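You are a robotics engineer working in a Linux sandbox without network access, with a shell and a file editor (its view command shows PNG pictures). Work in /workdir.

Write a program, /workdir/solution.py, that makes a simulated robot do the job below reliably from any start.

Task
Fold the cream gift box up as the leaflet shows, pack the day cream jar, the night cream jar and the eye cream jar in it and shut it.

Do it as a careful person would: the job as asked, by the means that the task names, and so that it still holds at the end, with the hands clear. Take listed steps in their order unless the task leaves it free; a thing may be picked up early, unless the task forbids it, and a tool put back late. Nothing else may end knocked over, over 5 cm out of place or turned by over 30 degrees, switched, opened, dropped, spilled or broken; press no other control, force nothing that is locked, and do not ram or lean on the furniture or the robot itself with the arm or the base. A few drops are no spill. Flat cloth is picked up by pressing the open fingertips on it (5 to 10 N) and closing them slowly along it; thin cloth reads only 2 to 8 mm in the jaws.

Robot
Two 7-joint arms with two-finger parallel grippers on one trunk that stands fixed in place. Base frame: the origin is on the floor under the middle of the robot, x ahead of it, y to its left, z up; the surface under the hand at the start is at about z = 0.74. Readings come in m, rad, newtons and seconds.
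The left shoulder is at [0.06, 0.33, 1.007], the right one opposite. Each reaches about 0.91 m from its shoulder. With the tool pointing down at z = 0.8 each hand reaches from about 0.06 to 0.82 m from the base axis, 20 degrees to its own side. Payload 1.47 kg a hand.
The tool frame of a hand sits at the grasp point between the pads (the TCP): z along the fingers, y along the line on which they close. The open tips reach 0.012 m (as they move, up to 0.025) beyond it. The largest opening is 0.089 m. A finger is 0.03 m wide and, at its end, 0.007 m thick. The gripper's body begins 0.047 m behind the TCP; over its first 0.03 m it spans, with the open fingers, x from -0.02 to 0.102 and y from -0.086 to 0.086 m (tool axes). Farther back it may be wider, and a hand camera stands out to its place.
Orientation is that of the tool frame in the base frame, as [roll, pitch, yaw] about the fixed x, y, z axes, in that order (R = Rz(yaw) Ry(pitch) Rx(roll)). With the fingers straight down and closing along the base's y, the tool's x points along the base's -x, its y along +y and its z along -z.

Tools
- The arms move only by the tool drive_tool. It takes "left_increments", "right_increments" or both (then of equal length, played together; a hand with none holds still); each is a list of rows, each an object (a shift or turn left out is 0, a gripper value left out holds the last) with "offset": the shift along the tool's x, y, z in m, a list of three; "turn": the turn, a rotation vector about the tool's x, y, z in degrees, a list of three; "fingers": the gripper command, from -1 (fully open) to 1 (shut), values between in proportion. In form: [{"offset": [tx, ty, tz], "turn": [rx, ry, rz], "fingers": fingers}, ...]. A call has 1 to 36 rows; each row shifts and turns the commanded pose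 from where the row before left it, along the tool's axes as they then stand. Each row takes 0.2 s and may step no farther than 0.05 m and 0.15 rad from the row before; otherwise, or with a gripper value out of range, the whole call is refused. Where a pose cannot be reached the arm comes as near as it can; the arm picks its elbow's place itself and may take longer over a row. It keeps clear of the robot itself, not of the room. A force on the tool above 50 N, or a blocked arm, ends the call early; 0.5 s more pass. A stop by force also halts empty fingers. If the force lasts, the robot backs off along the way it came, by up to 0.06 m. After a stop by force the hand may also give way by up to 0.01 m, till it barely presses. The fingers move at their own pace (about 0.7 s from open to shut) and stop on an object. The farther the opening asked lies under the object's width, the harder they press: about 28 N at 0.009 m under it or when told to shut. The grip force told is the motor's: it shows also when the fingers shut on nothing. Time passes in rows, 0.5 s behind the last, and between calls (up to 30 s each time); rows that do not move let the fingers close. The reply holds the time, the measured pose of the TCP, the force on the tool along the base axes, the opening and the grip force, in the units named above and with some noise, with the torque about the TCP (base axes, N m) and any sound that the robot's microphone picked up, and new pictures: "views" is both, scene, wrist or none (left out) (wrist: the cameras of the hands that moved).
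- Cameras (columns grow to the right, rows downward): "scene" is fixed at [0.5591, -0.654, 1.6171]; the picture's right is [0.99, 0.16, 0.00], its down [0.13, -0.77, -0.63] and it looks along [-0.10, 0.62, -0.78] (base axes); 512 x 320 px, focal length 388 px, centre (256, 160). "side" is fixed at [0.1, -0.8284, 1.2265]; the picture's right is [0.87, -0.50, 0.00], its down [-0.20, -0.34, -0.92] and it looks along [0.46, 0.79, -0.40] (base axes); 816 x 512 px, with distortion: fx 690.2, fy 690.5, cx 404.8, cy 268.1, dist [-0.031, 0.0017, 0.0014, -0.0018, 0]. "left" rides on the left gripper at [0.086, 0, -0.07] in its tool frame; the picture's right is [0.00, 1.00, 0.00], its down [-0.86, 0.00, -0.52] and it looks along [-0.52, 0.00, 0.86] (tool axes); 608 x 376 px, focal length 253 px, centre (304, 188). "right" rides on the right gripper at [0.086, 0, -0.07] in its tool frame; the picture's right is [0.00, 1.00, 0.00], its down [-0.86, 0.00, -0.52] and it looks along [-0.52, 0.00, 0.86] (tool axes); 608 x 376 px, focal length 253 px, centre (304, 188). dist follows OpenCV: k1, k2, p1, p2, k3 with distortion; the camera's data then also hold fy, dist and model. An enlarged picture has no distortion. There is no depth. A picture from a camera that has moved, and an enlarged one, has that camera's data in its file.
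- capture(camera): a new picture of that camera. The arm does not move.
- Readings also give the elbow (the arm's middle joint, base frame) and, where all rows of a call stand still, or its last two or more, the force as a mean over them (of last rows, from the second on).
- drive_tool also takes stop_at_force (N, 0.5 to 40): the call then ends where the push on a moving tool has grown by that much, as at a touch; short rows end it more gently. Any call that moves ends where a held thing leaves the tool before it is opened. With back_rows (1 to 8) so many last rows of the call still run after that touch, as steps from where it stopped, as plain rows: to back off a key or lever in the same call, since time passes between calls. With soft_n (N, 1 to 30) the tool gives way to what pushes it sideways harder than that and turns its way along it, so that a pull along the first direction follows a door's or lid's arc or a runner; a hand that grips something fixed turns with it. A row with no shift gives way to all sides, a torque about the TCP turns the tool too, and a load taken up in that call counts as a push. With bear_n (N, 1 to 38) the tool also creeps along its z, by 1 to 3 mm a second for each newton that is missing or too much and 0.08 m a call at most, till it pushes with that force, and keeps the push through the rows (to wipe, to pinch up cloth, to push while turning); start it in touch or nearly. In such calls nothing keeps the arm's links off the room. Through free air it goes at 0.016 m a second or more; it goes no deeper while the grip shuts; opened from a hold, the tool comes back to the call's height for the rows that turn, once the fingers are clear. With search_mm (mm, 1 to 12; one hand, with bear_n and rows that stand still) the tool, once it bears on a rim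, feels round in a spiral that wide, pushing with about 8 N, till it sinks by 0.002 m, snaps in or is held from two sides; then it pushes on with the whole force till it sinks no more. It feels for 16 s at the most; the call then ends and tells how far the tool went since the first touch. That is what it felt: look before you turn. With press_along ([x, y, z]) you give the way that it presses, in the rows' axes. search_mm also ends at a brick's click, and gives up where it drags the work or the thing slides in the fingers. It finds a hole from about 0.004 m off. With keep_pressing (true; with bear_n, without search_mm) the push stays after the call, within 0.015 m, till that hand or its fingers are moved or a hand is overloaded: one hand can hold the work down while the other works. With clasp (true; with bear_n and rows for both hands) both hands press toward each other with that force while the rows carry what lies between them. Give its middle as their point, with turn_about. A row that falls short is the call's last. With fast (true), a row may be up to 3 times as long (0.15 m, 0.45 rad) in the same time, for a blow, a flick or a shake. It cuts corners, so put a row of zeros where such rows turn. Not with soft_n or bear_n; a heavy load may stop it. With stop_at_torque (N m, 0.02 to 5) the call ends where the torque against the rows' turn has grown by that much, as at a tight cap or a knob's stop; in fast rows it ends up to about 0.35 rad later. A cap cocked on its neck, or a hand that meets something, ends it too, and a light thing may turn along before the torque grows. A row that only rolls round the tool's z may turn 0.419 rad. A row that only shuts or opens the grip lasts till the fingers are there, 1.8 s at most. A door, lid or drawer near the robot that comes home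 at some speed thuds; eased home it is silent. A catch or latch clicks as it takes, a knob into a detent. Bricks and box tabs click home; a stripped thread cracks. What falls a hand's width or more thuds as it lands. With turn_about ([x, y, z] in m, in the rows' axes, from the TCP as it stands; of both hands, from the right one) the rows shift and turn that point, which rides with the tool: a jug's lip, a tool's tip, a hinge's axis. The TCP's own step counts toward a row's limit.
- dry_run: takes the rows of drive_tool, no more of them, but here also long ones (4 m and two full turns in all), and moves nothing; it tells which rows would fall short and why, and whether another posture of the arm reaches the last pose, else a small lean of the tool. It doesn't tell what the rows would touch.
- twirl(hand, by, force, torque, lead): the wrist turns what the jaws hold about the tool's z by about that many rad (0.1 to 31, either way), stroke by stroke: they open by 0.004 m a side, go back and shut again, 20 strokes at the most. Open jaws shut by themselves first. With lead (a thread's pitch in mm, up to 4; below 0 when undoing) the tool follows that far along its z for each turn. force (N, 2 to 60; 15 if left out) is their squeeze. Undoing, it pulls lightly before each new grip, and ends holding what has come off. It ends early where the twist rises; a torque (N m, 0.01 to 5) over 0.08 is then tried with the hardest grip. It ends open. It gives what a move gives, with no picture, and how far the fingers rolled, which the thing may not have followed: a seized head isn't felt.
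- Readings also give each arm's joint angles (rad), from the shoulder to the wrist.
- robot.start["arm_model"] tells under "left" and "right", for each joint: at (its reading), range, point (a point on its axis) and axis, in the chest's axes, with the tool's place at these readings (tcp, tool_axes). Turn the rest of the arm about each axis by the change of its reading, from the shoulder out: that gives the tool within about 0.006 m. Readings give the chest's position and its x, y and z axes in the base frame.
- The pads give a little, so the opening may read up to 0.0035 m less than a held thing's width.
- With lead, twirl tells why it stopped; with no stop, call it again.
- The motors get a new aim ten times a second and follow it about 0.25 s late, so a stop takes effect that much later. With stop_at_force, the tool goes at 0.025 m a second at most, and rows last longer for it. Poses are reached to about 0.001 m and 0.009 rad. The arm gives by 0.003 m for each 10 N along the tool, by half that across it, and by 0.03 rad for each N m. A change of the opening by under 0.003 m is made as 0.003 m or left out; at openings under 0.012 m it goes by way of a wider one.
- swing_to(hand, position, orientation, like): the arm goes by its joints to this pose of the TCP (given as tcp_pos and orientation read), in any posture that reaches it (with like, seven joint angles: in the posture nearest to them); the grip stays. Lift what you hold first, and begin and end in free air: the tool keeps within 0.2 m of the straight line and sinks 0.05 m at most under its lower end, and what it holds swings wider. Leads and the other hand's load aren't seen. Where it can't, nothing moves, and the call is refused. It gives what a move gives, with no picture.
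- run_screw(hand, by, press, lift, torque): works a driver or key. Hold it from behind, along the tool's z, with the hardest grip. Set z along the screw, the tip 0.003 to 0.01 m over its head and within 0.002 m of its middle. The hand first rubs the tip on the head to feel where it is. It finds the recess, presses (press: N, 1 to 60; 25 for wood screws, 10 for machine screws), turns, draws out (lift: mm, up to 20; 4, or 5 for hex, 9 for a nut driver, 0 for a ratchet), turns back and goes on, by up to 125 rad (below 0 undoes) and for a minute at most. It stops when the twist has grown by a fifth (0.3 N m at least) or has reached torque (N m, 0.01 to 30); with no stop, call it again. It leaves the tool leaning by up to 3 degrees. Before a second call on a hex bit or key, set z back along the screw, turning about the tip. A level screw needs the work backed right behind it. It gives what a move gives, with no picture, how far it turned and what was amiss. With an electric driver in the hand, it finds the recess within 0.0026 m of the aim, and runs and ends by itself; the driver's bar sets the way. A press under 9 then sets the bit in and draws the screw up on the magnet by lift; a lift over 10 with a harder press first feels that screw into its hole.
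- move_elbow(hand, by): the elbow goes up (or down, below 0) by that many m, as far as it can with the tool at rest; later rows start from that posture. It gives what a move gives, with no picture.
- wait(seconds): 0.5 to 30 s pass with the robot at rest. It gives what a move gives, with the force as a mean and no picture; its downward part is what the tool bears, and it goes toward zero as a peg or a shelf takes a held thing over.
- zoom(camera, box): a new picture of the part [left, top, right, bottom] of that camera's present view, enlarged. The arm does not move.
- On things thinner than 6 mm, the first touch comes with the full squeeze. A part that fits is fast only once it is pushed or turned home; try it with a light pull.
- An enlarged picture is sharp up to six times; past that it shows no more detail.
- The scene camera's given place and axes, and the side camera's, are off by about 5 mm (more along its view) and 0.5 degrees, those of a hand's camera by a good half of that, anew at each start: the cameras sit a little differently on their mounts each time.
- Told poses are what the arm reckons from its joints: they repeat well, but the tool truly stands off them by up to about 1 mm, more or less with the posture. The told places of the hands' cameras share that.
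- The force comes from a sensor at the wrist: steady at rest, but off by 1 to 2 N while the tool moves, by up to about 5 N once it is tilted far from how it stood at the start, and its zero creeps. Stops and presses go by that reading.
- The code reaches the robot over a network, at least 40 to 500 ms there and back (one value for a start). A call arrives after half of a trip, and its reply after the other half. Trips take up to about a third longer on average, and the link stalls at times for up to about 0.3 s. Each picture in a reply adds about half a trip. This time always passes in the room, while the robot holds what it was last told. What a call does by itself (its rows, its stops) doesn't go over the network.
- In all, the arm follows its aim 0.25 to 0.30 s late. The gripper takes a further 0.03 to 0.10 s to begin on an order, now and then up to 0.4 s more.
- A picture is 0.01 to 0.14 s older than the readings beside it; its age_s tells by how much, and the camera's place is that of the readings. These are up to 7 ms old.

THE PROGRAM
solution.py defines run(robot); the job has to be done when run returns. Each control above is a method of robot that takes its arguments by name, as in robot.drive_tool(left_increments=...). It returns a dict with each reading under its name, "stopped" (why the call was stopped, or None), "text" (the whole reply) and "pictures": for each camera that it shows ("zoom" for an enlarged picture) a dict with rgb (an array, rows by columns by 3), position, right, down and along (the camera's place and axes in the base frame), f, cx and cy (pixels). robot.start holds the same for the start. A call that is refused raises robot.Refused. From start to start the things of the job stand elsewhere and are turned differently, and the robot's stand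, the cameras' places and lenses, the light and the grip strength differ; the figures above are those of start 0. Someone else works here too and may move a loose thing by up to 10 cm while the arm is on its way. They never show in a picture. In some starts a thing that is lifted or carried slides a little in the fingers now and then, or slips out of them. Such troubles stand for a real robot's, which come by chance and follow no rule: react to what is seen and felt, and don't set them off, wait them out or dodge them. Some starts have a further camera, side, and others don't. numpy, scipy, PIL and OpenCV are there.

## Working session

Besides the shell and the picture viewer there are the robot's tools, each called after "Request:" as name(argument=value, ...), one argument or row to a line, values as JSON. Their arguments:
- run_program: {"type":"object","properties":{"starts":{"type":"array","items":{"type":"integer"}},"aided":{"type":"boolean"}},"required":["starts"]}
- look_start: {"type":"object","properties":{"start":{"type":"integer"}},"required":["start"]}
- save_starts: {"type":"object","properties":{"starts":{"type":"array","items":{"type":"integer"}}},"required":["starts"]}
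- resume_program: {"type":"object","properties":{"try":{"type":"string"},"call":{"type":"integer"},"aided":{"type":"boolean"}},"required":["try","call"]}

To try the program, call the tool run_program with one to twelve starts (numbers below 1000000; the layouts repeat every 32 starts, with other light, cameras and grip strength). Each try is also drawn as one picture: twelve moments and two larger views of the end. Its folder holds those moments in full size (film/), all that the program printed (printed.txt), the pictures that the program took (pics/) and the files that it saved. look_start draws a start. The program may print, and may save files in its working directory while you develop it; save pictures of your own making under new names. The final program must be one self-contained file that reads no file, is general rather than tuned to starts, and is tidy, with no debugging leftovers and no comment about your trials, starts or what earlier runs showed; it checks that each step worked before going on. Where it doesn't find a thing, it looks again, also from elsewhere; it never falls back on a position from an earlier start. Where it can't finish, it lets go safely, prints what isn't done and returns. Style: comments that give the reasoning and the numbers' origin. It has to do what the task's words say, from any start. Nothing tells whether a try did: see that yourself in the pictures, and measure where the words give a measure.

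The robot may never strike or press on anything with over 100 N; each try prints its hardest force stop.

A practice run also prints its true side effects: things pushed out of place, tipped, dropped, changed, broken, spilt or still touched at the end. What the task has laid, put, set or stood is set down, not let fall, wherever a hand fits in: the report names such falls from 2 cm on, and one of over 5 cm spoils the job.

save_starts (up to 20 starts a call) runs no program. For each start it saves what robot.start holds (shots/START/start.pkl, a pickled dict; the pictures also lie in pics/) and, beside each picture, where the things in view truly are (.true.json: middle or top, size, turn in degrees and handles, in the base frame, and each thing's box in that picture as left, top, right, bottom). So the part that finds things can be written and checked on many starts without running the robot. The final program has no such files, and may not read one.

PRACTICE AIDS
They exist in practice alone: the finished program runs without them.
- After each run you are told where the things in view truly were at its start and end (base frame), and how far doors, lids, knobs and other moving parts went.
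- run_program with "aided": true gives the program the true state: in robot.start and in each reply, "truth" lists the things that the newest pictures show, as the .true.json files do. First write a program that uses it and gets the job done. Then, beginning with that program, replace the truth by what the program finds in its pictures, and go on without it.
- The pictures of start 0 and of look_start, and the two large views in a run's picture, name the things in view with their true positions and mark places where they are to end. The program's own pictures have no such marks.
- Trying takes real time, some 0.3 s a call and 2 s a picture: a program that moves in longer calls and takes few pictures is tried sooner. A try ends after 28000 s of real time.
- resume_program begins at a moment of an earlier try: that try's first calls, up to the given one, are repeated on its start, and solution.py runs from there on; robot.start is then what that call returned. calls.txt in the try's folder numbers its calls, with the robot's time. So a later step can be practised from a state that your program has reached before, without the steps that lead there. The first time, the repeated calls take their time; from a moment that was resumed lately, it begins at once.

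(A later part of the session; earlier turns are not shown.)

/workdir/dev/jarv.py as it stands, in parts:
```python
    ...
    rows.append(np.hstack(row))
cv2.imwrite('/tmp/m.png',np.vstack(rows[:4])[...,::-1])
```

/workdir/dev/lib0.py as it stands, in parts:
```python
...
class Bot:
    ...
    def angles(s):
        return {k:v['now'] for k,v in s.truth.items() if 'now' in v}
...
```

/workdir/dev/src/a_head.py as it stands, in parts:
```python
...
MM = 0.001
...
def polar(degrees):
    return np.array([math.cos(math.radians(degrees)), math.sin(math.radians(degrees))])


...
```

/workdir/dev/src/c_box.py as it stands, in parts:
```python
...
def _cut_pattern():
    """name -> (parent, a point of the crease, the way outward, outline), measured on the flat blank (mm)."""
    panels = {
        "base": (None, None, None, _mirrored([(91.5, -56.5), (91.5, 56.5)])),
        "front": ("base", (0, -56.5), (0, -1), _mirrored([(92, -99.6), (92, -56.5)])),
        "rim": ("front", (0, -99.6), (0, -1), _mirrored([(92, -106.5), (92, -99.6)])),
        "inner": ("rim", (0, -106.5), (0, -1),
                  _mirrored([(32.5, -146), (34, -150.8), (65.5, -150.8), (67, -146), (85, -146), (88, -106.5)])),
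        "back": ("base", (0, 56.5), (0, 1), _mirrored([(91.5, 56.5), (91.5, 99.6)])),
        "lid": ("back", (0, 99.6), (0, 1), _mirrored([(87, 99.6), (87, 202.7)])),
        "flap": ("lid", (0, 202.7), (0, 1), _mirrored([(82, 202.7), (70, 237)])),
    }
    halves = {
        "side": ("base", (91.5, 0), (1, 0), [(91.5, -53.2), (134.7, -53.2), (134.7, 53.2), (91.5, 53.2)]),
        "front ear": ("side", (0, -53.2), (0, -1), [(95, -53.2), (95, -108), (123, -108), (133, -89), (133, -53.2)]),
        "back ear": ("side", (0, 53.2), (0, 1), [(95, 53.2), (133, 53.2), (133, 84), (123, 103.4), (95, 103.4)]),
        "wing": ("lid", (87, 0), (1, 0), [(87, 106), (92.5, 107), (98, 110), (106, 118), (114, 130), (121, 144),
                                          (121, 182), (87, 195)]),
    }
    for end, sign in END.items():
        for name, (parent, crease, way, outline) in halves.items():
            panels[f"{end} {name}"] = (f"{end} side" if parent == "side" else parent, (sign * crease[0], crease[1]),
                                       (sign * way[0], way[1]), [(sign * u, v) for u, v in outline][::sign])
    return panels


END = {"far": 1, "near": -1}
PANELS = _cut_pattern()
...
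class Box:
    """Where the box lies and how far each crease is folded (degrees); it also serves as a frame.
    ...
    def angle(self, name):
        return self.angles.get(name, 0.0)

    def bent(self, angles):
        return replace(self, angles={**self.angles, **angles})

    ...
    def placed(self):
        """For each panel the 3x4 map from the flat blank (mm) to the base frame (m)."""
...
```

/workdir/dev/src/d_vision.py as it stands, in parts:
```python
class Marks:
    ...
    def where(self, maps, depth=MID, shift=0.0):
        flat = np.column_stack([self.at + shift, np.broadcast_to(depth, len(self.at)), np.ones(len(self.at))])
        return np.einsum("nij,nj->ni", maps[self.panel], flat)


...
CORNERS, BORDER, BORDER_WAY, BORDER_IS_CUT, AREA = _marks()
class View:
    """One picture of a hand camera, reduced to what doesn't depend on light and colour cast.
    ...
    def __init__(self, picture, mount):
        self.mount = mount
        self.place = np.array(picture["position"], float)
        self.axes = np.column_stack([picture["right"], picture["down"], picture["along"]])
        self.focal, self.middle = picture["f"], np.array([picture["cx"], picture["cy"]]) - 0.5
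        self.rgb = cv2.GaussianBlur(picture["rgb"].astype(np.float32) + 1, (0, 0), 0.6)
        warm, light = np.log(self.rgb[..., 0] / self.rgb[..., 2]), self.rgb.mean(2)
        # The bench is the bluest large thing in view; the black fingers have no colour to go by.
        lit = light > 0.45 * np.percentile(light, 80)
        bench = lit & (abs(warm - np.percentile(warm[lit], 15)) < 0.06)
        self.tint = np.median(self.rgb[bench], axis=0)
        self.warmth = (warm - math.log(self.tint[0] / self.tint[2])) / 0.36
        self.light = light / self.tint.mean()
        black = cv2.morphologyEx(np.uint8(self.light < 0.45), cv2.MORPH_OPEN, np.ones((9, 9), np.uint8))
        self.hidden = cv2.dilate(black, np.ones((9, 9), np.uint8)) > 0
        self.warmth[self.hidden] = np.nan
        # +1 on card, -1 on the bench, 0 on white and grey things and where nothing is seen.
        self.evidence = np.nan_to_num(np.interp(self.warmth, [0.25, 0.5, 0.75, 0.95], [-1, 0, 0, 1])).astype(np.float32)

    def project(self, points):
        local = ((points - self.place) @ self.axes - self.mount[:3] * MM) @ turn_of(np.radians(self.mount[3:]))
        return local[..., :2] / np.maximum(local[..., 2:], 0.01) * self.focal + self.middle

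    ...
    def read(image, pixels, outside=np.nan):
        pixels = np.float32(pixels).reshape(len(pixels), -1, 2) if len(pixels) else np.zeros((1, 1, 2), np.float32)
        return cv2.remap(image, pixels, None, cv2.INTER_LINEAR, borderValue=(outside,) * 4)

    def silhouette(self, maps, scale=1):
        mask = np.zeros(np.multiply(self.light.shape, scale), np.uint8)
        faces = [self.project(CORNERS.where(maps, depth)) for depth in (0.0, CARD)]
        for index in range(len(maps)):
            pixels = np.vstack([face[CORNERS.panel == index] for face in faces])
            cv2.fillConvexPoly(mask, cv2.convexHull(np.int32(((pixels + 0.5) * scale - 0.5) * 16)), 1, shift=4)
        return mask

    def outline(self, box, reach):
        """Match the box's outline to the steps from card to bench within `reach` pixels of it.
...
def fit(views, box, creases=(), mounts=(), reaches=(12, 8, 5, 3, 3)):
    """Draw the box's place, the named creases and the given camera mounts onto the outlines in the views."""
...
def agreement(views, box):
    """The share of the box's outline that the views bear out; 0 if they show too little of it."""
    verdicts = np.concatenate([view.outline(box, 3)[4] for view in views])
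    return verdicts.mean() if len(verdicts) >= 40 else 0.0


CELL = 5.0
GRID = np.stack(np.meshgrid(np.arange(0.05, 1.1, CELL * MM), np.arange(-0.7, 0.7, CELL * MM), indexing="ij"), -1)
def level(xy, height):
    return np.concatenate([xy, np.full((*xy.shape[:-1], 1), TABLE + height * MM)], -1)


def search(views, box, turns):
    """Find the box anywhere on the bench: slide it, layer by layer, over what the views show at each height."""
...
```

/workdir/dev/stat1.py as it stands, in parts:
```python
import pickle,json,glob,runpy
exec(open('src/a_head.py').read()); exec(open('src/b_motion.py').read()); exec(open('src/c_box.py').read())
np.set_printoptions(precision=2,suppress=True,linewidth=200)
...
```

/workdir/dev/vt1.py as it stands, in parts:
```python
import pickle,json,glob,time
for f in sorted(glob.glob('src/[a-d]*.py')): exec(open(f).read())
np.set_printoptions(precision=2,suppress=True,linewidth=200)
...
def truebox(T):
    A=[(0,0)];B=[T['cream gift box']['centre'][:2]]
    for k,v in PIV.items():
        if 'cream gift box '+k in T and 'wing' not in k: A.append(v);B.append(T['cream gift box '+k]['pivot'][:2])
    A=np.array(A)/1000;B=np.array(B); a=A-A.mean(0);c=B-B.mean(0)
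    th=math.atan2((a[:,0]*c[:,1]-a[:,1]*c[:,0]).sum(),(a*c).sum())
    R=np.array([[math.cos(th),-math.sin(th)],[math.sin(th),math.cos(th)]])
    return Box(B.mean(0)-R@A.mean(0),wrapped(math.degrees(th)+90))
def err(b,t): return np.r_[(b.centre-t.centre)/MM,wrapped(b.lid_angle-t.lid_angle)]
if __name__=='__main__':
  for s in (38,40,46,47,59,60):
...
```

```bash
cd /workdir/dev; python3 - <<'E'
s=open('src/c_box.py').read()
s=s.replace("[(32.5, -146), (34, -150.8), (65.5, -150.8), (67, -146), (85, -146), (88, -106.5)]","[(32.5, -146.5), (34, -150.8), (65.5, -150.8), (67, -146.5), (86, -146.5), (89, -106.5)]")
s=s.replace("[(95, -53.2), (95, -108), (123, -108), (133, -89), (133, -53.2)]","[(95, -53.2), (95, -109.5), (123, -109.5), (133, -89), (133, -53.2)]")
s=s.replace("""[(87, 106), (92.5, 107), (98, 110), (106, 118), (114, 130), (121, 144),
                                          (121, 182), (87, 195)]""","""[(87, 105), (93, 106), (98.5, 109), (107, 117.5), (115, 129.5), (122, 144),
                                          (122, 182.5), (87, 196)]""")
s=s.replace("(82, 202.7), (70, 237)","(82.5, 202.7), (70.5, 237)")
open('src/c_box.py','w').write(s)
E
python3 vt1.py; cat > vt4.py <<'E'
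exec(open('vt1.py').read().split("if __name__")[0])
from PIL import Image
def load(run,n,cam):
    p=json.load(open(f'../runs/{run}/pics/{n:03d}_{cam}.json')); p['rgb']=np.array(Image.open(f'../runs/{run}/pics/{n:03d}_{cam}.png').convert('RGB')); return p
M={c:np.zeros(6) for c in('left','right')}
V=[View(load('016_start29',n,c),M[c]) for n in (0,5) for c in M]
b=search(V,Box(np.zeros(2),0.0),np.arange(0,360,4)); b=fit(V,b); b=fit(V,b,mounts=list(M.values()),reaches=(6,4,3,3)); print(b,M)
sides={'far side':80,'near side':80}; ears={f'{e} {w} ear':87 for e in END for w in('front','back')}
tray={**ears,'far side':89,'near side':89,'front':89.5,'rim':82,'inner':97}; wings={'far wing':90,'near wing':90}
ST=[('016',19,{},[]),('016',43,{'far side':80},['far side']),('016',66,sides,list(sides)),('016',109,{**sides,**ears},list(sides)),
('024',176,tray,['front']),('024',193,{**tray,'tilt':45},['tilt']),('025',240,{**tray,**wings,'tilt':45},['tilt',*wings]),('026',241,{**tray,**wings,'tilt':45},['tilt',*wings]),
('026',263,{**tray,**wings,'tilt':45,'flap':72},['tilt',*wings,'flap']),('025',264,{**tray,**wings,'tilt':45,'flap':72},['tilt',*wings,'flap']),('026',300,{**tray,**wings,'back':45,'flap':72},['back','lid',*wings,'flap']),
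('026',333,{**tray,**wings,'back':90,'lid':90,'flap':85},['back','lid']),('025',329,{**tray,**wings,'back':90,'lid':90,'flap':85},['back','lid'])]
def draw(v,b):
    im=v.rgb.astype(np.uint8).copy(); im=cv2.resize(im,None,fx=2,fy=2); P=v.project(CORNERS.where(b.placed()))
    for i in range(len(PANELS)): cv2.polylines(im,[np.int32((P[CORNERS.panel==i]*2+.5)*16)],True,(255,0,0),1,cv2.LINE_AA,4)
    for q in v.outline(b,3)[3]: cv2.circle(im,tuple(np.int32(q*2+1)),1,(0,255,0))
    return im
if __name__=='__main__':
  ims=[]
  for run,n,ang,free in ST:
    V=[View(load(run+'_start29',n,c),M[c]) for c in M]
    b=fit(V,Box(np.array([0.566,-0.037]),91,1,ang),free)
    s=search(V,replace(b,centre=b.centre+.07,lid_angle=110),np.arange(-60,61,4))
    print(run,n,b.centre*1000,f'{b.lid_angle:.1f}',{k:round(float(b.angle(k)),1) for k in free},f'{agreement(V,b):.2f}',[len(v.outline(b,3)[0]) for v in V],'search',err(s,b))
    ims.append(np.hstack([draw(V[0],b)[:560,400:],draw(V[1],b)[:560,:700]]))
  cv2.imwrite('/tmp/m.png',cv2.resize(np.vstack([np.hstack([ims[i],ims[j]]) for i,j in((3,5),(8,10),(11,12))]),None,fx=.65,fy=.65,interpolation=cv2.INTER_AREA)[...,::-1])
E
python3 vt4.py
```

```text
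38 [ 1.16 -0.1   1.86] [ 0.06 -0.05  0.08] [0.79 0.45 0.06] 0.95 1.00 [ 0.63  2.02  4.19  0.14 -0.26 -0.01] [ 1.07 -0.97  2.28 -0.12  0.21  0.01] 0.5 0.6
38 [ 1.16 -0.1   1.86] [0.09 0.26 0.08] [1.04 0.49 0.05] 0.94 1.00 [ 0.66  2.2   4.02  0.19 -0.28  0.02] [ 0.49 -1.75  1.9  -0.19  0.28 -0.01] 0.5 0.5
40 [ 0.92 -3.64  1.59] [-1.31  0.13 -0.07] [-0.78  0.56  0.  ] 0.94 1.00 [-1.79  1.12  1.67  0.12  0.06 -0.14] [-2.36 -1.36 -5.33  0.12  0.05  0.28] 0.6 0.9
40 [ 0.92 -3.64  1.59] [-1.46 -0.65 -0.1 ] [-1.11  0.2  -0.04] 0.93 1.00 [-1.66  1.17  1.85  0.11  0.1  -0.08] [-2.83 -1.74 -5.1   0.05  0.08  0.27] 0.4 0.6
46 [-0.71 -0.94 -0.9 ] [-3.64 -1.85 -0.28] [-0.82 -0.   -0.04] 0.71 1.00 [-0.75  1.68  1.79  0.25 -0.42 -0.05] [ 1.8   2.32  3.87 -0.08  0.05  0.17] 0.4 0.8
46 [-0.71 -0.94 -0.9 ] [-2.49 -2.12 -0.33] [-0.82 -0.12 -0.01] 0.72 1.00 [-1.43  0.86  2.06  0.14 -0.28 -0.03] [-0.23  0.25  1.88 -0.32  0.35  0.08] 0.4 0.6
47 [ 1.52  2.94 -1.02] [1.08 0.21 0.06] [1.55 0.09 0.05] 0.99 1.00 [ 0.71 -0.31  2.03  0.07  0.1  -0.08] [ 3.39 -3.73 -0.28 -0.16 -0.16  0.11] 0.5 0.6
47 [ 1.52  2.94 -1.02] [0.62 0.68 0.05] [ 1.55  0.24 -0.04] 0.99 1.00 [ 1.63 -0.96  1.45  0.01 -0.04 -0.01] [ 3.78 -4.16  0.42 -0.2  -0.26  0.12] 0.5 0.5
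59 [-1.98 -0.76  1.49] [-0.73  4.   -0.35] [ 0.03 -0.42 -0.31] 0.71 1.00 [ 0.84 -5.57  1.96 -0.05 -0.04  0.1 ] [ 4.44  0.59 -1.57  0.15  0.12  0.11] 0.5 0.7
59 [-1.98  4.24  1.49] [-0.69  4.06 -0.32] [-0.29 -0.81 -0.21] 0.77 1.00 [ 2.36 -5.22  1.87 -0.05 -0.15 -0.01] [ 3.39 -0.08 -2.42 -0.01  0.29  0.13] 0.5 0.6
60 [ 1.98 -3.02  1.36] [-1.98  0.6  -0.08] [-0.9   0.29 -0.03] 0.84 0.99 [ 1.69 -0.97  1.12 -0.03 -0.31 -0.12] [-0.61  3.55 -2.92  0.04 -0.26 -0.2 ] 0.5 0.7
60 [ 1.98 -3.02  1.36] [-2.02  0.29 -0.16] [-1.23  0.06 -0.03] 0.79 0.99 [ 1.76 -2.05  1.64 -0.18 -0.24 -0.07] [-0.89  0.18 -0.98 -0.28 -0.35 -0.42] 0.4 0.7
Box(centre=array([ 0.6 , -0.03]), lid_angle=np.float64(101.72531260148878), side=1, angles={}) {'left': array([-2.53,  1.09,  3.59, -0.04,  0.16,  0.02]), 'right': array([-1.01, -1.04, -3.95, -0.03,  0.04, -0.05])}
016 19 [569.62 -37.71] 90.1 {} 1.00 [177, 151] search [ 0.38  2.71 -0.13]
016 43 [569.91 -38.9 ] 89.7 {'far side': 81.2} 1.00 [172, 207] search [0.09 3.9  0.3 ]
016 66 [571.27 -39.09] 89.2 {'far side': 81.0, 'near side': 82.4} 1.00 [172, 141] search [-1.27 -0.91  0.82]
016 109 [573.3 -38.9] 89.3 {'far side': 75.9, 'near side': 77.9} 1.00 [184, 158] search [ 1.7  -1.1   0.72]
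024 176 [567.25 -39.37] 89.3 {'front': 88.3} 1.00 [212, 168] search [2.75 4.37 0.7 ]
024 193 [567.68 -37.29] 89.0 {'tilt': 47.4} 1.00 [155, 149] search [2.32 7.29 0.96]
025 240 [562.52 -39.37] 89.5 {'tilt': 44.7, 'far wing': 83.8, 'near wing': 99.4} 1.00 [171, 154] search [2.48 9.37 4.47]
026 241 [562.99 -40.5 ] 89.5 {'tilt': 44.6, 'far wing': 82.9, 'near wing': 85.2} 0.99 [186, 158] search [ 2.01 10.5   4.54]
026 263 [560.49 -41.28] 89.4 {'tilt': 43.9, 'far wing': 82.8, 'near wing': 86.2, 'flap': 69.8} 1.00 [191, 169] search [-0.49  6.28  0.62]
025 264 [559.18 -42.09] 89.2 {'tilt': 44.1, 'far wing': 84.2, 'near wing': 99.7, 'flap': 102.3} 1.00 [210, 175] search [0.82 2.09 0.83]
026 300 [561.53 -40.14] 89.3 {'back': 43.9, 'lid': -0.2, 'far wing': 83.9, 'near wing': 87.1, 'flap': 79.3} 0.99 [208, 151] search [-1.53  0.14  0.68]
026 333 [563.25 -44.44] 89.4 {'back': 89.7, 'lid': 83.8} 1.00 [248, 185] search [1.75 4.44 0.64]
025 329 [559.58 -44.65] 89.2 {'back': 50.0, 'lid': 104.0} 0.76 [116, 114] search [0.42 4.65 0.84]
```

View /tmp/m.png

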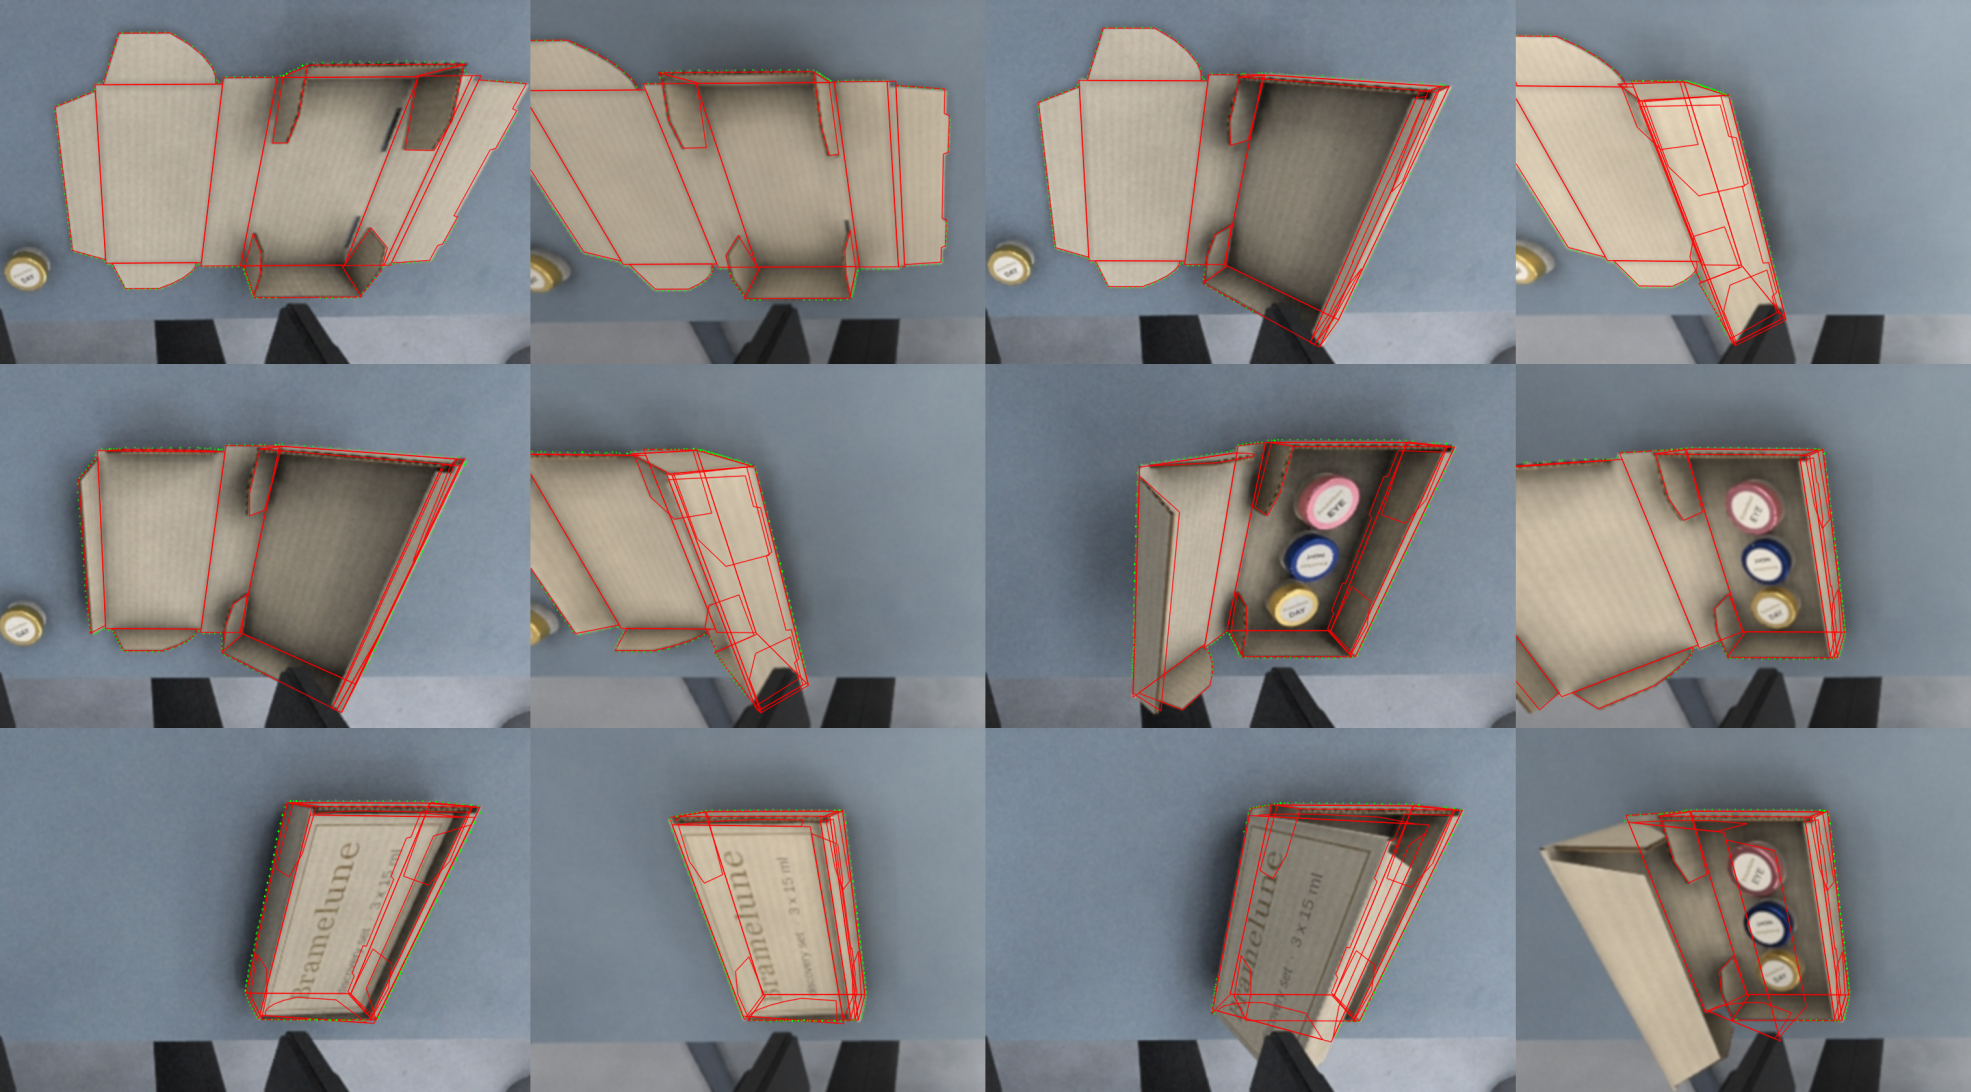

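```bash
cd /workdir/dev; cat >> src/d_vision.py <<'E'


def scan(views, box, crease, angles):
    """The angle at which a panel best fills the card in the views and its cut edge lies on a dark line."""
    own = list(PANELS).index("base" if crease == "tilt" else crease)
    edge = (BORDER.panel == own) & BORDER_IS_CUT
    # An area mark stands for 64 square mm, some 45 pixels from the usual distance.
    size = 45.0 * np.sum(AREA.panel == own)
    scores = []
    for angle in angles:
        maps = box.bent({crease: angle}).placed()
        score = 0.0
        for view in views:
            score += view.evidence[view.silhouette(maps) > 0].sum() / size
            if edge.any():
                score += view.read(view.dark, view.project(BORDER.where(maps)[edge]), 0.0).mean()
        scores.append(score)
    return box.bent({crease: float(angles[np.argmax(scores)])})


def lid_angle_by_print(views, box):
    """The lid's angle at which two views agree on the print on it, and how well they do (up to 1)."""
    u, v = np.meshgrid(np.arange(-70.0, 70), np.arange(120.0, 195))
    flat = np.stack([u, v, 0 * u, 0 * u + 1], -1)
    matches = []
    for angle in np.arange(60, 100, 0.5):
        points = flat @ box.bent({"lid": angle}).placed()[list(PANELS).index("lid")].T
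        a, b = (view.read(view.light, view.project(points), 1.0) for view in views)
        a, b = (cv2.GaussianBlur(c, (0, 0), 1.5) - cv2.GaussianBlur(c, (0, 0), 5) for c in (a, b))
        matches.append(((a * b).sum() / math.sqrt((a * a).sum() * (b * b).sum() + 1e-12), angle))
    return max(matches)[::-1]


JAR_RADIUS, JAR_HEIGHT = 21.0, 24.0
# Where each lid's colour lies from white, as log(red / green) and log(green / blue): gold, dark blue and pink.
JARS = {"day": (0.25, 0.97), "night": (-0.64, -0.77), "eye": (0.93, -0.37)}


def find_jar(views, name, near=(0.55, 0.0), span=(400, 600)):
    """The middle of the named jar within `span` mm of `near`, or None. Its top is a white label, 30 mm across, in a coloured ring."""
    grid = np.stack(np.meshgrid(*(middle + np.arange(-half - 24, half + 24, 1.5) * MM for middle, half in zip(near, span)), indexing="ij"), -1)
    x, y = np.mgrid[-16:17, -16:17] * 1.5
    radius, sector = np.hypot(x, y), np.int32((np.arctan2(y, x) / math.pi + 1) * 3) % 6
    best = (0.45, None)
    for view in views:
        logs = np.log(view.rgb / view.tint)
        # Against the bench, white is redder by 0.15 and less blue by 0.13.
        hue = np.stack([logs[..., 0] - logs[..., 1] - 0.14, logs[..., 1] - logs[..., 2] - 0.14], -1)
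        strength = np.linalg.norm(hue, axis=2) + 1e-6
        along = hue @ JARS[name]
        ring = np.clip((along - 0.12) / 0.15, 0, 1) * (along > 0.88 * strength)
        label = np.clip((0.2 - strength) / 0.1, 0, 1) * (view.light > 0.9)
        pixels = view.project(level(grid, JAR_HEIGHT))
        ring, label = (view.read(np.float32(image), pixels, 0.0) for image in (ring, label))

        def mean(image, mask):
            return cv2.filter2D(image, -1, np.float32(mask / mask.sum()), borderType=cv2.BORDER_CONSTANT)

        parts = np.array([mean(ring, (radius > 16) & (radius < 20) & (sector == k)) for k in range(6)])
        score = np.minimum(parts.mean(0), parts.min(0) + 0.5) * mean(label, (radius > 9) & (radius < 14))
        if score.max() > best[0]:
            top = np.maximum(score - 0.8 * score.max(), 0)
            peak = grid.reshape(-1, 2)[score.argmax()]
            top *= np.linalg.norm(grid - peak, axis=2) < 0.01
            best = score.max(), (grid * top[..., None]).sum((0, 1)) / top.sum()
    return best
E
python3 - <<'E'
s=open('src/d_vision.py').read()
s=s.replace("        self.warmth[self.hidden] = np.nan\n","""        self.warmth[self.hidden] = np.nan
        # Thin dark lines: the open flutes of a cut edge.
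        self.dark = np.clip(cv2.morphologyEx(np.log(self.light), cv2.MORPH_BLACKHAT, np.ones((7, 7), np.uint8)), 0, 0.5) * 2
""")
open('src/d_vision.py','w').write(s)
E
cat > vt5.py <<'E'
exec(open('vt4.py').read().split("if __name__")[0])
for run,n,ang,free in ST:
    V=[View(load(run+'_start29',n,c),M[c]) for c in M]
    b=fit(V,Box(np.array([0.566,-0.037]),91,1,ang),free)
    names=list(ears) if n in(66,109) else ['far wing','near wing','flap'] if n>190 else ['front','far side','near side']
    t0=time.time()
    if n in (333,329): print(n,lid_angle_by_print(V,b.bent({'back':90})))
    print(run,n,{k:scan(V,b,k,np.arange(0,131,2)).angle(k) for k in names},f'{time.time()-t0:.1f}')
    if n in(300,19,333): print({j:find_jar(V,j) for j in JARS})
V=[View(load('027_start29',343,c),M[c]) for c in M]; b=fit(V,Box(np.array([0.566,-0.037]),91,1,{**tray,**wings,'back':90,'lid':90,'flap':85}),['back']); print(lid_angle_by_print(V,b),b.angle('back'))
import collections
def data():
  for s in (38,40,46,47,59,60):
    S=pickle.load(open(f'../runs/028_start{s}/survey.pkl','rb')); T={}
    for r in S: T.update({t['name']:t for t in r['truth']})
    yield s,S,T
  for i in range(32):
    s=pickle.load(open(f'../shots/{i}/start.pkl','rb')); T={}
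    for f in glob.glob(f'../shots/{i}/pics/*.true.json'): T.update({t['name']:t for t in json.load(open(f))['things']})
    yield i,[s],T
good=collections.defaultdict(list); bad=[]; miss=[]
for s,S,T in data():
  for k,r in enumerate(S):
    for c in M:
      v=View(r['pictures'][c],np.zeros(6))
      for j in JARS:
        if j+' cream jar' not in T: continue
        t=np.array(T[j+' cream jar']['centre'][:2]); sc,p=find_jar([v],j)
        q=v.project(level(t+np.array([polar(a)*.024 for a in range(0,360,45)]),24)); vis=np.isfinite(v.read(v.warmth,q[None])).all()
        if p is None:
            if vis: miss.append((s,k,c,j,q.mean(0).round()))
        elif np.linalg.norm(p-t)>.02: bad.append((s,k,c,j,round(sc,2),p))
        else: good[j].append(sc)
print({j:(len(v),np.percentile(v,[0,10,50])) for j,v in good.items()}); print('bad',bad); print('miss',*miss,sep='\n')
E
python3 vt5.py; grep -h -i "lid" ../runs/027_start29/printed.txt | tail -3
```

```text
[75] lid: bw=88 lid=91 | c=[0.561, -0.044, 0.741] yaw=-1.0 tilt=0
[78] lid 93 l: tip[ -0.6 -23.6  47.6] err[-0.6  0.1  2.3] F[-0.4  0.3  2.5] w0
[79] lid: lid=93 | c=[0.561, -0.044, 0.741] yaw=-1.0 tilt=0Traceback (most recent call last):
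  File "/workdir/dev/vt5.py", line 1, in <module>
    exec(open('vt4.py').read().split("if __name__")[0])
    ~~~~^^^^^^^^^^^^^^^^^^^^^^^^^^^^^^^^^^^^^^^^^^^^^^^
  File "<string>", line 1
    exec(open('vt1.py').read().split("
                                     ^
SyntaxError: unterminated string literal (detected at line 1)
```

```bash
cd /workdir/dev; python3 - <<'E'
a=open('vt1.py').read().split("if __name__")[0]
b=open('vt4.py').read().split("\n",1)[1].split("if __name__")[0]
c=open('vt5.py').read()
d=c[c.index('def data():'):c.index('good=coll')]
open('vlib.py','w').write(a+d+b.replace("for f in sorted(glob.glob('src/[a-d]*.py'))","for f in sorted(glob.glob('src/[a-d]*.py'))"))
open('vt5.py','w').write("exec(open('vlib.py').read())\n"+c.split("\n",1)[1].replace(d,''))
E
time python3 vt5.py
```

```text
Box(centre=array([ 0.6 , -0.03]), lid_angle=np.float64(101.72531260148878), side=1, angles={}) {'left': array([-2.53,  1.09,  3.59, -0.04,  0.16,  0.02]), 'right': array([-1.01, -1.04, -3.95, -0.03,  0.04, -0.05])}
016 19 {'front': 4.0, 'far side': 2.0, 'near side': 0.0} 0.5
{'day': (np.float32(0.86025983), array([0.49, 0.25])), 'night': (np.float32(0.9616131), array([ 0.6 , -0.28])), 'eye': (0.45, None)}
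016 43 {'front': 6.0, 'far side': 82.0, 'near side': 0.0} 0.5
016 66 {'far front ear': 2.0, 'far back ear': 0.0, 'near front ear': 2.0, 'near back ear': 0.0} 0.7
016 109 {'far front ear': 88.0, 'far back ear': 86.0, 'near front ear': 90.0, 'near back ear': 88.0} 0.4
024 176 {'front': 98.0, 'far side': 88.0, 'near side': 88.0} 0.4
024 193 {'far wing': 0.0, 'near wing': 0.0, 'flap': 8.0} 0.4
025 240 {'far wing': 100.0, 'near wing': 100.0, 'flap': 8.0} 0.3
026 241 {'far wing': 84.0, 'near wing': 86.0, 'flap': 8.0} 0.4
026 263 {'far wing': 84.0, 'near wing': 86.0, 'flap': 68.0} 0.3
025 264 {'far wing': 100.0, 'near wing': 100.0, 'flap': 104.0} 0.3
026 300 {'far wing': 84.0, 'near wing': 86.0, 'flap': 72.0} 0.3
{'day': (np.float32(0.9567284), array([ 0.51, -0.04])), 'night': (np.float32(0.96524394), array([ 0.56, -0.04])), 'eye': (np.float32(0.9738733), array([ 0.61, -0.04]))}
333 (np.float64(94.0), np.float32(0.92751664))
026 333 {'far wing': 90.0, 'near wing': 54.0, 'flap': 72.0} 0.4
{'day': (0.45, None), 'night': (0.45, None), 'eye': (0.45, None)}
329 (np.float64(60.0), np.float32(0.22121713))
025 329 {'far wing': 84.0, 'near wing': 8.0, 'flap': 64.0} 0.4
(np.float64(94.5), np.float32(0.9723605)) 86.14533355199384
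{'day': (69, array([0.47, 0.5 , 0.82])), 'night': (83, array([0.47, 0.73, 0.92])), 'eye': (72, array([0.48, 0.57, 0.84]))}
bad [(4, 0, 'left', 'night', np.float32(0.64), array([ 0.64, -0.24]))]
miss
(38, 0, 'right', 'eye', array([203., 146.]))
(59, 0, 'right', 'eye', array([225., 254.]))
(59, 2, 'right', 'eye', array([376., 131.]))
(60, 0, 'right', 'eye', array([216., 214.]))
(2, 0, 'right', 'eye', array([267., 207.]))
(6, 0, 'right', 'eye', array([208., 164.]))
(7, 0, 'right', 'eye', array([262., 205.]))
(21, 0, 'right', 'eye', array([264., 195.]))
(28, 0, 'right', 'eye', array([230., 227.]))
(31, 0, 'right', 'eye', array([226., 178.]))
real	1m47.900s
user	1m42.587s
sys	0m6.511s
```

```bash
cd /workdir/dev; cat > vt6.py <<'E'
exec(open('vlib.py').read())
want={(38,0,'right'),(59,0,'right'),(59,2,'right'),(60,0,'right'),(2,0,'right'),(6,0,'right'),(7,0,'right'),(21,0,'right'),(28,0,'right'),(4,0,'left')}
ims=[]
for s,S,T in data():
  for k,r in enumerate(S):
    for c in M:
      if (s,k,c) not in want: continue
      v=View(r['pictures'][c],np.zeros(6)); j='night' if s==4 else 'eye'
      t=np.array(T[j+' cream jar']['centre'][:2]); g=np.stack(np.meshgrid(*(m+np.arange(-50,50,.5)*MM for m in t),indexing='ij'),-1)
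      ims.append(v.read(v.rgb,v.project(level(g,24)),0.).astype('u1'))
      q=v.project(level(t+np.array([polar(a)*.018 for a in range(0,360,45)]),24)); col=v.read(v.rgb,q[None])[0]
      l=np.log(col/v.tint); print(s,t,np.median(col,0),np.median(l[:,0]-l[:,1])-.14,np.median(l[:,1]-l[:,2])-.14)
cv2.imwrite('/tmp/m.png',np.vstack([np.hstack(ims[:5]),np.hstack(ims[5:10])])[...,::-1])
E
python3 vt6.py
```

```text
Box(centre=array([ 0.6 , -0.03]), lid_angle=np.float64(101.72531260148878), side=1, angles={}) {'left': array([-2.53,  1.09,  3.59, -0.04,  0.16,  0.02]), 'right': array([-1.01, -1.04, -3.95, -0.03,  0.04, -0.05])}
38 [ 0.5  -0.29] [246.91 217.62 230.08] 0.1348053 -0.08118428
59 [ 0.73 -0.31] [203.36 174.67 185.82] 0.10680477 -0.0987277
59 [ 0.73 -0.31] [178.72 179.19 181.09] 0.01927264 -0.1036695
60 [ 0.61 -0.31] [229.19 228.3  234.73] 0.030185506 -0.034661412
2 [ 0.61 -0.22] [223.77 198.8  209.08] 0.13884683 -0.09071194
4 [ 0.64 -0.22] [113.75 126.26 143.56] -0.12380597 -0.12754184
6 [ 0.5  -0.29] [241.65 228.01 238.16] 0.06157659 -0.08746444
7 [ 0.56 -0.32] [243.88 220.55 220.05] -0.024580464 -0.10286862
21 [ 0.55 -0.24] [245.55 239.18 247.57] 0.05297996 -0.043322355
28 [ 0.61 -0.31] [184.74 166.5  173.96] 0.1501212 -0.085471116
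```

View /tmp/m.png

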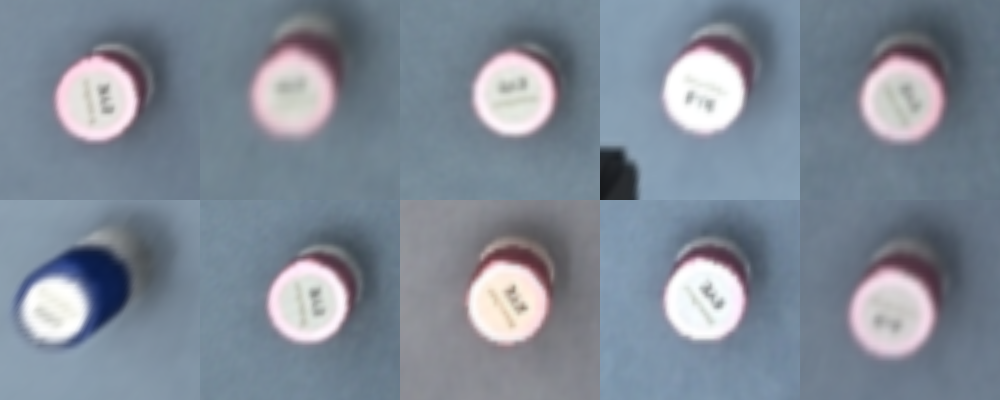

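```bash
cd /workdir/dev; python3 - <<'E'
s=open('src/d_vision.py').read()
s=s[:s.index('def find_jar(')]+'''def find_jar(views, name, near=(0.55, 0.0), span=(400, 600)):
    """The middle of the named jar within `span` mm of `near`, or None.

    Its top is a white label, 30 mm across, in a metallic ring. Where the ring glares white as well,
    the jar shows as a bright disc with the lid's colour round it.
    """
    ranges = (middle + np.arange(-half - 30, half + 30, 1.5) * MM for middle, half in zip(near, span))
    grid = np.stack(np.meshgrid(*ranges, indexing="ij"), -1)
    x, y = np.mgrid[-19:20, -19:20] * 1.5
    radius, sector = np.hypot(x, y), np.int32((np.arctan2(y, x) / math.pi + 1) * 3) % 6

    def mean(image, inner, outer, part=True):
        mask = (radius > inner) & (radius < outer) & part
        return cv2.filter2D(image, -1, np.float32(mask / mask.sum()), borderType=cv2.BORDER_CONSTANT)

    finds = []
    for view in views:
        logs = np.log(view.rgb / view.tint)
        hue = logs[..., :2] - logs[..., 1:] - 0.14
        strength, along = np.linalg.norm(hue, axis=2), hue @ JARS[name]
        images = (np.clip((along - 0.12) / 0.15, 0, 1) * (along > 0.88 * strength),
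                  np.clip((0.2 - strength) / 0.1, 0, 1) * (view.light > 0.9),
                  view.light > 1.3)
        pixels = view.project(level(grid, JAR_HEIGHT))
        colour, white, bright = (view.read(np.float32(image), pixels, 0.0) for image in images)
        parts = np.array([mean(colour, 16, 20, sector == k) for k in range(6)])
        ringed = np.minimum(parts.mean(0), parts.min(0) + 0.5) * mean(white, 9, 14)
        glaring = (mean(bright, 15, 20) - 2 * mean(bright, 22, 28)) * np.minimum(mean(colour, 15, 28) / 0.1, 1) * mean(bright, 0, 14)
        score = np.maximum(ringed, 0.8 * glaring)
        if score.max() > 0.45:
            peak = grid.reshape(-1, 2)[score.argmax()]
            weight = np.maximum(score - 0.8 * score.max(), 0) * (np.linalg.norm(grid - peak, axis=2) < 0.01)
            # The clearest and nearest view measures best.
            finds.append((score.max() / np.linalg.norm(view.place - level(peak, 0)), np.average(grid.reshape(-1, 2), 0, weight.ravel())))
    return max(finds, key=lambda find: find[0])[1] if finds else None


def stamp(mask, polygon):
    """Fill a polygon (base frame, m) in a mask laid out like GRID."""
    cells = (np.asarray(polygon)[:, :2] - GRID[0, 0]) / (CELL * MM)
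    cv2.fillConvexPoly(mask, cv2.convexHull(np.int32(cells[:, ::-1] * 16)), 1, shift=4)


def footprint(box):
    mask, corners = np.zeros(GRID.shape[:2], np.uint8), CORNERS.where(box.placed())
    for index in range(len(PANELS)):
        stamp(mask, corners[CORNERS.panel == index])
    return mask


def distances(mask):
    """For each cell the distance to the nearest marked one (mm)."""
    return cv2.distanceTransform(np.uint8(mask == 0), cv2.DIST_L2, cv2.DIST_MASK_PRECISE) * CELL


def lookup(image, points):
    cells = np.int32(np.round((np.asarray(points)[..., :2] - GRID[0, 0]) / (CELL * MM)))
    return image[tuple(np.moveaxis(np.clip(cells, 0, np.subtract(image.shape, 1)), -1, 0))]


class Bench:
    """edge: the x of the bench's front edge; room: each cell's distance (mm) from whatever else stands there or wasn't seen."""

    def __init__(self, views, box, jars):
        pixels = [view.project(level(GRID, 0.0)) for view in views]
        bare = np.any([abs(view.read(view.warmth, at)) < 0.3 for view, at in zip(views, pixels)], 0)
        bare = cv2.morphologyEx(np.uint8(bare), cv2.MORPH_OPEN, np.ones((3, 3), np.uint8))
        # The edge runs along y: the last row, counted toward the robot, in which the bench still shows widely.
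        share = bare[:, abs(GRID[0, :, 1]) < 0.45].mean(1)
        row = share.argmax()
        while row > 0 and share[row - 1] > 0.25:
            row -= 1
        self.edge = GRID[row, 0, 0]
        free = (bare > 0) | (GRID[..., 0] < self.edge + 0.015) | (distances(footprint(box)) < 15)
        for jar in jars:
            free |= np.linalg.norm(GRID - jar, axis=2) < 0.05
        self.room = distances(cv2.morphologyEx(np.uint8(~free), cv2.MORPH_OPEN, np.ones((5, 5), np.uint8)))
'''
open('src/d_vision.py','w').write(s)
E
cat > vt5.py <<'E'
exec(open('vlib.py').read())
import collections
good=collections.defaultdict(list); bad=[]; miss=[]
for s,S,T in data():
  for k,r in enumerate(S):
    for c in M:
      v=View(r['pictures'][c],np.zeros(6))
      for j in JARS:
        if j+' cream jar' not in T: continue
        t=np.array(T[j+' cream jar']['centre'][:2]); p=find_jar([v],j)
        q=v.project(level(t+np.array([polar(a)*.024 for a in range(0,360,45)]),24)); vis=np.isfinite(v.read(v.warmth,q[None])).all()
        if p is None:
            if vis: miss.append((s,k,c,j,q.mean(0).round()))
        elif np.linalg.norm(p-t)>.02: bad.append((s,k,c,j,p,t))
        else: good[j].append(np.linalg.norm(p-t)*1000)
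print({j:(len(v),np.percentile(v,[50,90])) for j,v in good.items()}); print('bad',bad); print('miss',*miss,sep='\n')
E
python3 vt5.py & cat > vt7.py <<'E'
exec(open('vlib.py').read())
ims=[];out={}
for s,S,T in data():
    M={c:np.zeros(6) for c in('left','right')}
    V=[View(r['pictures'][c],M[c]) for r in S for c in M]
    if len(S)==1:
        V.append(View(S[0]['pictures']['scene'],np.zeros(6))); V[-1].warmth[V[-1].light>1.25]=np.nan
    b=truebox(T); jars={j:np.array(T[j+' cream jar']['centre'][:2]) for j in JARS if j+' cream jar' in T}
    B=Bench(V,b,jars.values()); out[s]=(b.centre,b.lid_angle,jars,B.edge,B.room)
    im=np.zeros((*GRID.shape[:2],3),'u1')+120; im[B.room==0]=(200,60,60); im[GRID[...,0]<B.edge]=40; im[footprint(b)>0]=(220,200,150)
    for j in jars.values(): im[np.linalg.norm(GRID-j,axis=2)<.021]=255
    im=im[::-1,::-1].copy()[20:190,10:270]; cv2.putText(im,f'{s} e={B.edge:.3f}',(3,165),0,.45,(255,255,0)); ims.append(im)
ims+=[ims[0]*0]*(42-len(ims))
pickle.dump(out,open('maps.pkl','wb'))
cv2.imwrite('/tmp/m.png',np.vstack([np.hstack(ims[r*7:r*7+7]) for r in range(6)])[...,::-1])
E
python3 vt7.py; wait
```

```text
Box(centre=array([ 0.6 , -0.03]), lid_angle=np.float64(101.72531260148878), side=1, angles={}) {'left': array([-2.53,  1.09,  3.59, -0.04,  0.16,  0.02]), 'right': array([-1.01, -1.04, -3.95, -0.03,  0.04, -0.05])}
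Box(centre=array([ 0.6 , -0.03]), lid_angle=np.float64(101.72531260148878), side=1, angles={}) {'left': array([-2.53,  1.09,  3.59, -0.04,  0.16,  0.02]), 'right': array([-1.01, -1.04, -3.95, -0.03,  0.04, -0.05])}
{'day': (69, array([3.23, 6.13])), 'night': (81, array([3.73, 5.98])), 'eye': (82, array([3.52, 6.68]))}
bad [(40, 2, 'left', 'night', array([ 0.52, -0.15]), array([ 0.4 , -0.14])), (47, 2, 'left', 'night', array([ 0.6, -0.2]), array([ 0.29, -0.26])), (47, 3, 'right', 'night', array([ 0.6, -0.2]), array([ 0.29, -0.26])), (2, 0, 'left', 'night', array([ 0.61, -0.22]), array([ 0.4, -0.2])), (4, 0, 'left', 'night', array([ 0.64, -0.24]), array([ 0.64, -0.22])), (7, 0, 'right', 'night', array([ 0.56, -0.32]), array([ 0.77, -0.34])), (12, 0, 'right', 'night', array([ 0.59, -0.33]), array([ 0.71, -0.27])), (13, 0, 'left', 'night', array([ 0.64, -0.31]), array([ 0.42, -0.29])), (13, 0, 'right', 'night', array([ 0.64, -0.3 ]), array([ 0.42, -0.29])), (16, 0, 'left', 'night', array([ 0.57, -0.11]), array([ 0.47, -0.1 ])), (17, 0, 'left', 'night', array([ 0.55, -0.26]), array([ 0.5 , -0.37])), (23, 0, 'left', 'night', array([ 0.62, -0.25]), array([ 0.51, -0.35]))]
miss
```

View /tmp/m.png

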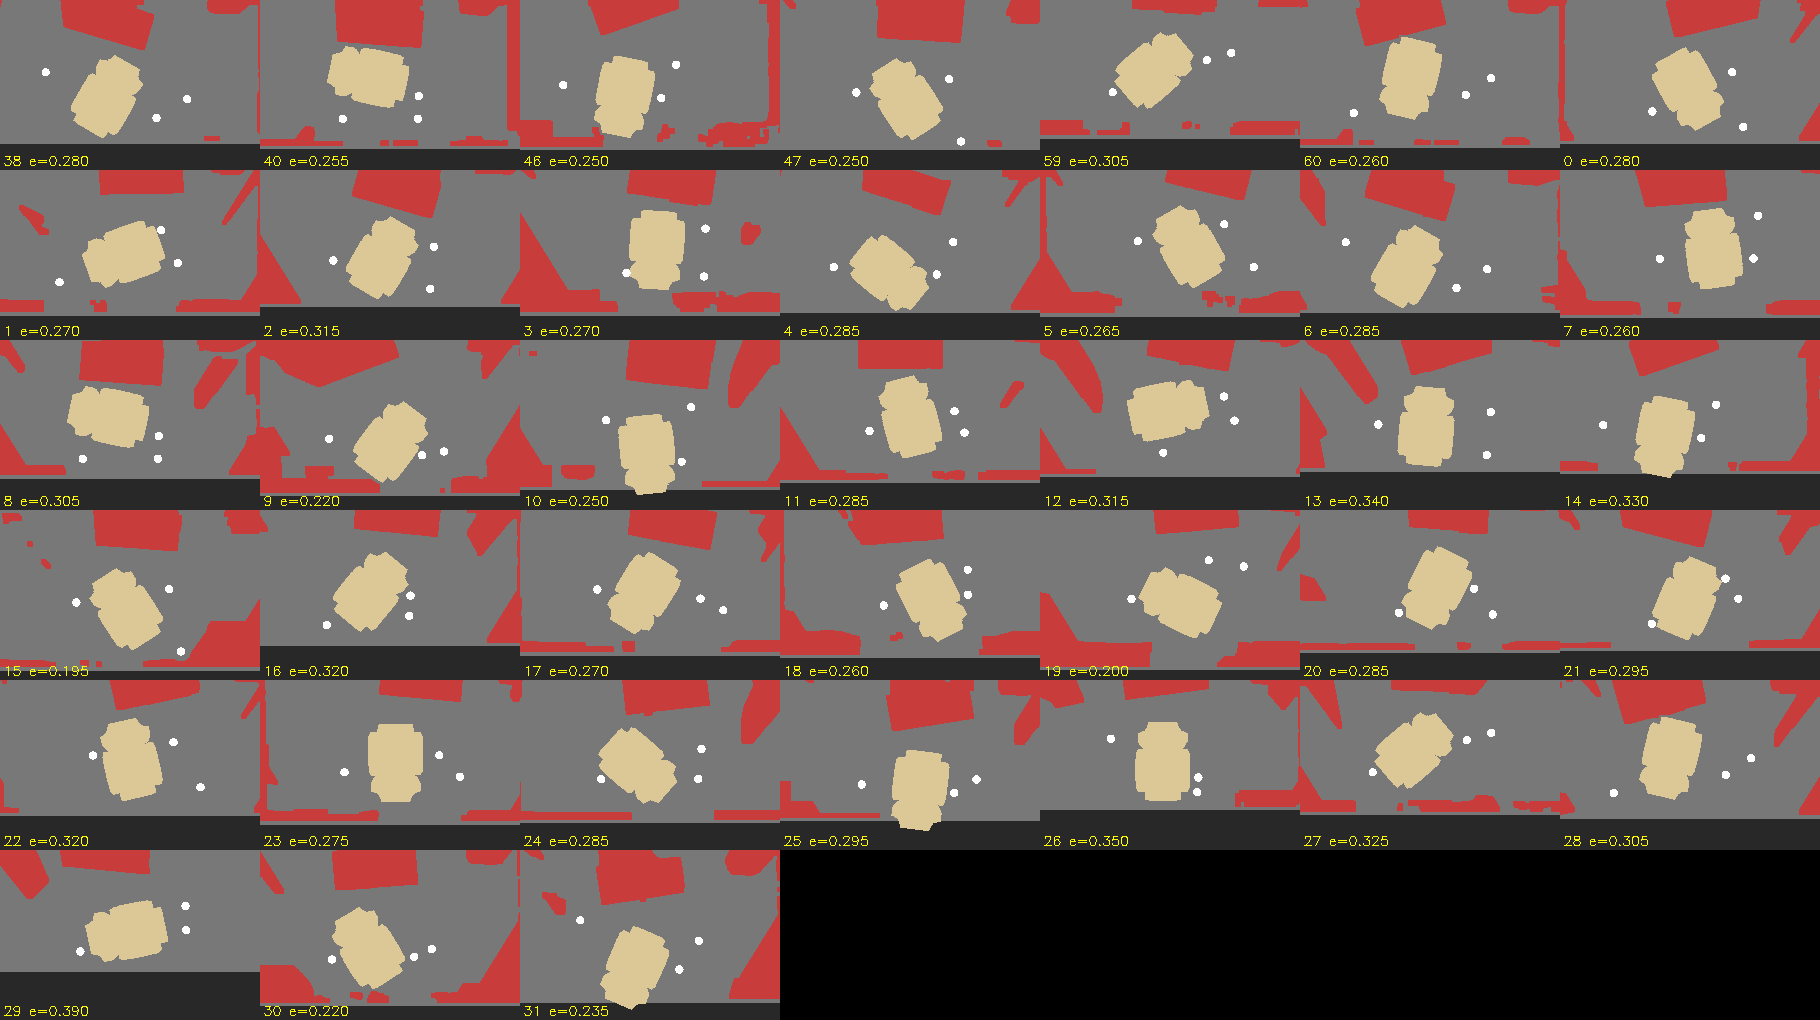

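```bash
cd /workdir/dev; cat > vt8.py <<'E'
exec(open('vlib.py').read())
ims=[]
for s,S,T in data():
    if s not in(46,47,59): continue
    V=[View(r['pictures'][c],np.zeros(6)) for r in S for c in M]
    row=[];row2=[]
    for v in V:
        px=v.project(level(GRID,0)); w=v.read(v.warmth,px)[::-1,::-1][90:200,40:240]
        im=cv2.applyColorMap(np.uint8(np.clip(np.nan_to_num(w)*160+60,0,255)),cv2.COLORMAP_JET); im[np.isnan(w)]=0; row.append(im)
        row2.append(v.read(v.rgb,px,0.)[::-1,::-1][90:200,40:240,::-1].astype('u1'))
    ims+=[np.hstack(row),np.hstack(row2)]
cv2.imwrite('/tmp/m.png',np.vstack(ims))
E
python3 vt8.py >/dev/null
```

```text
(no output)
```

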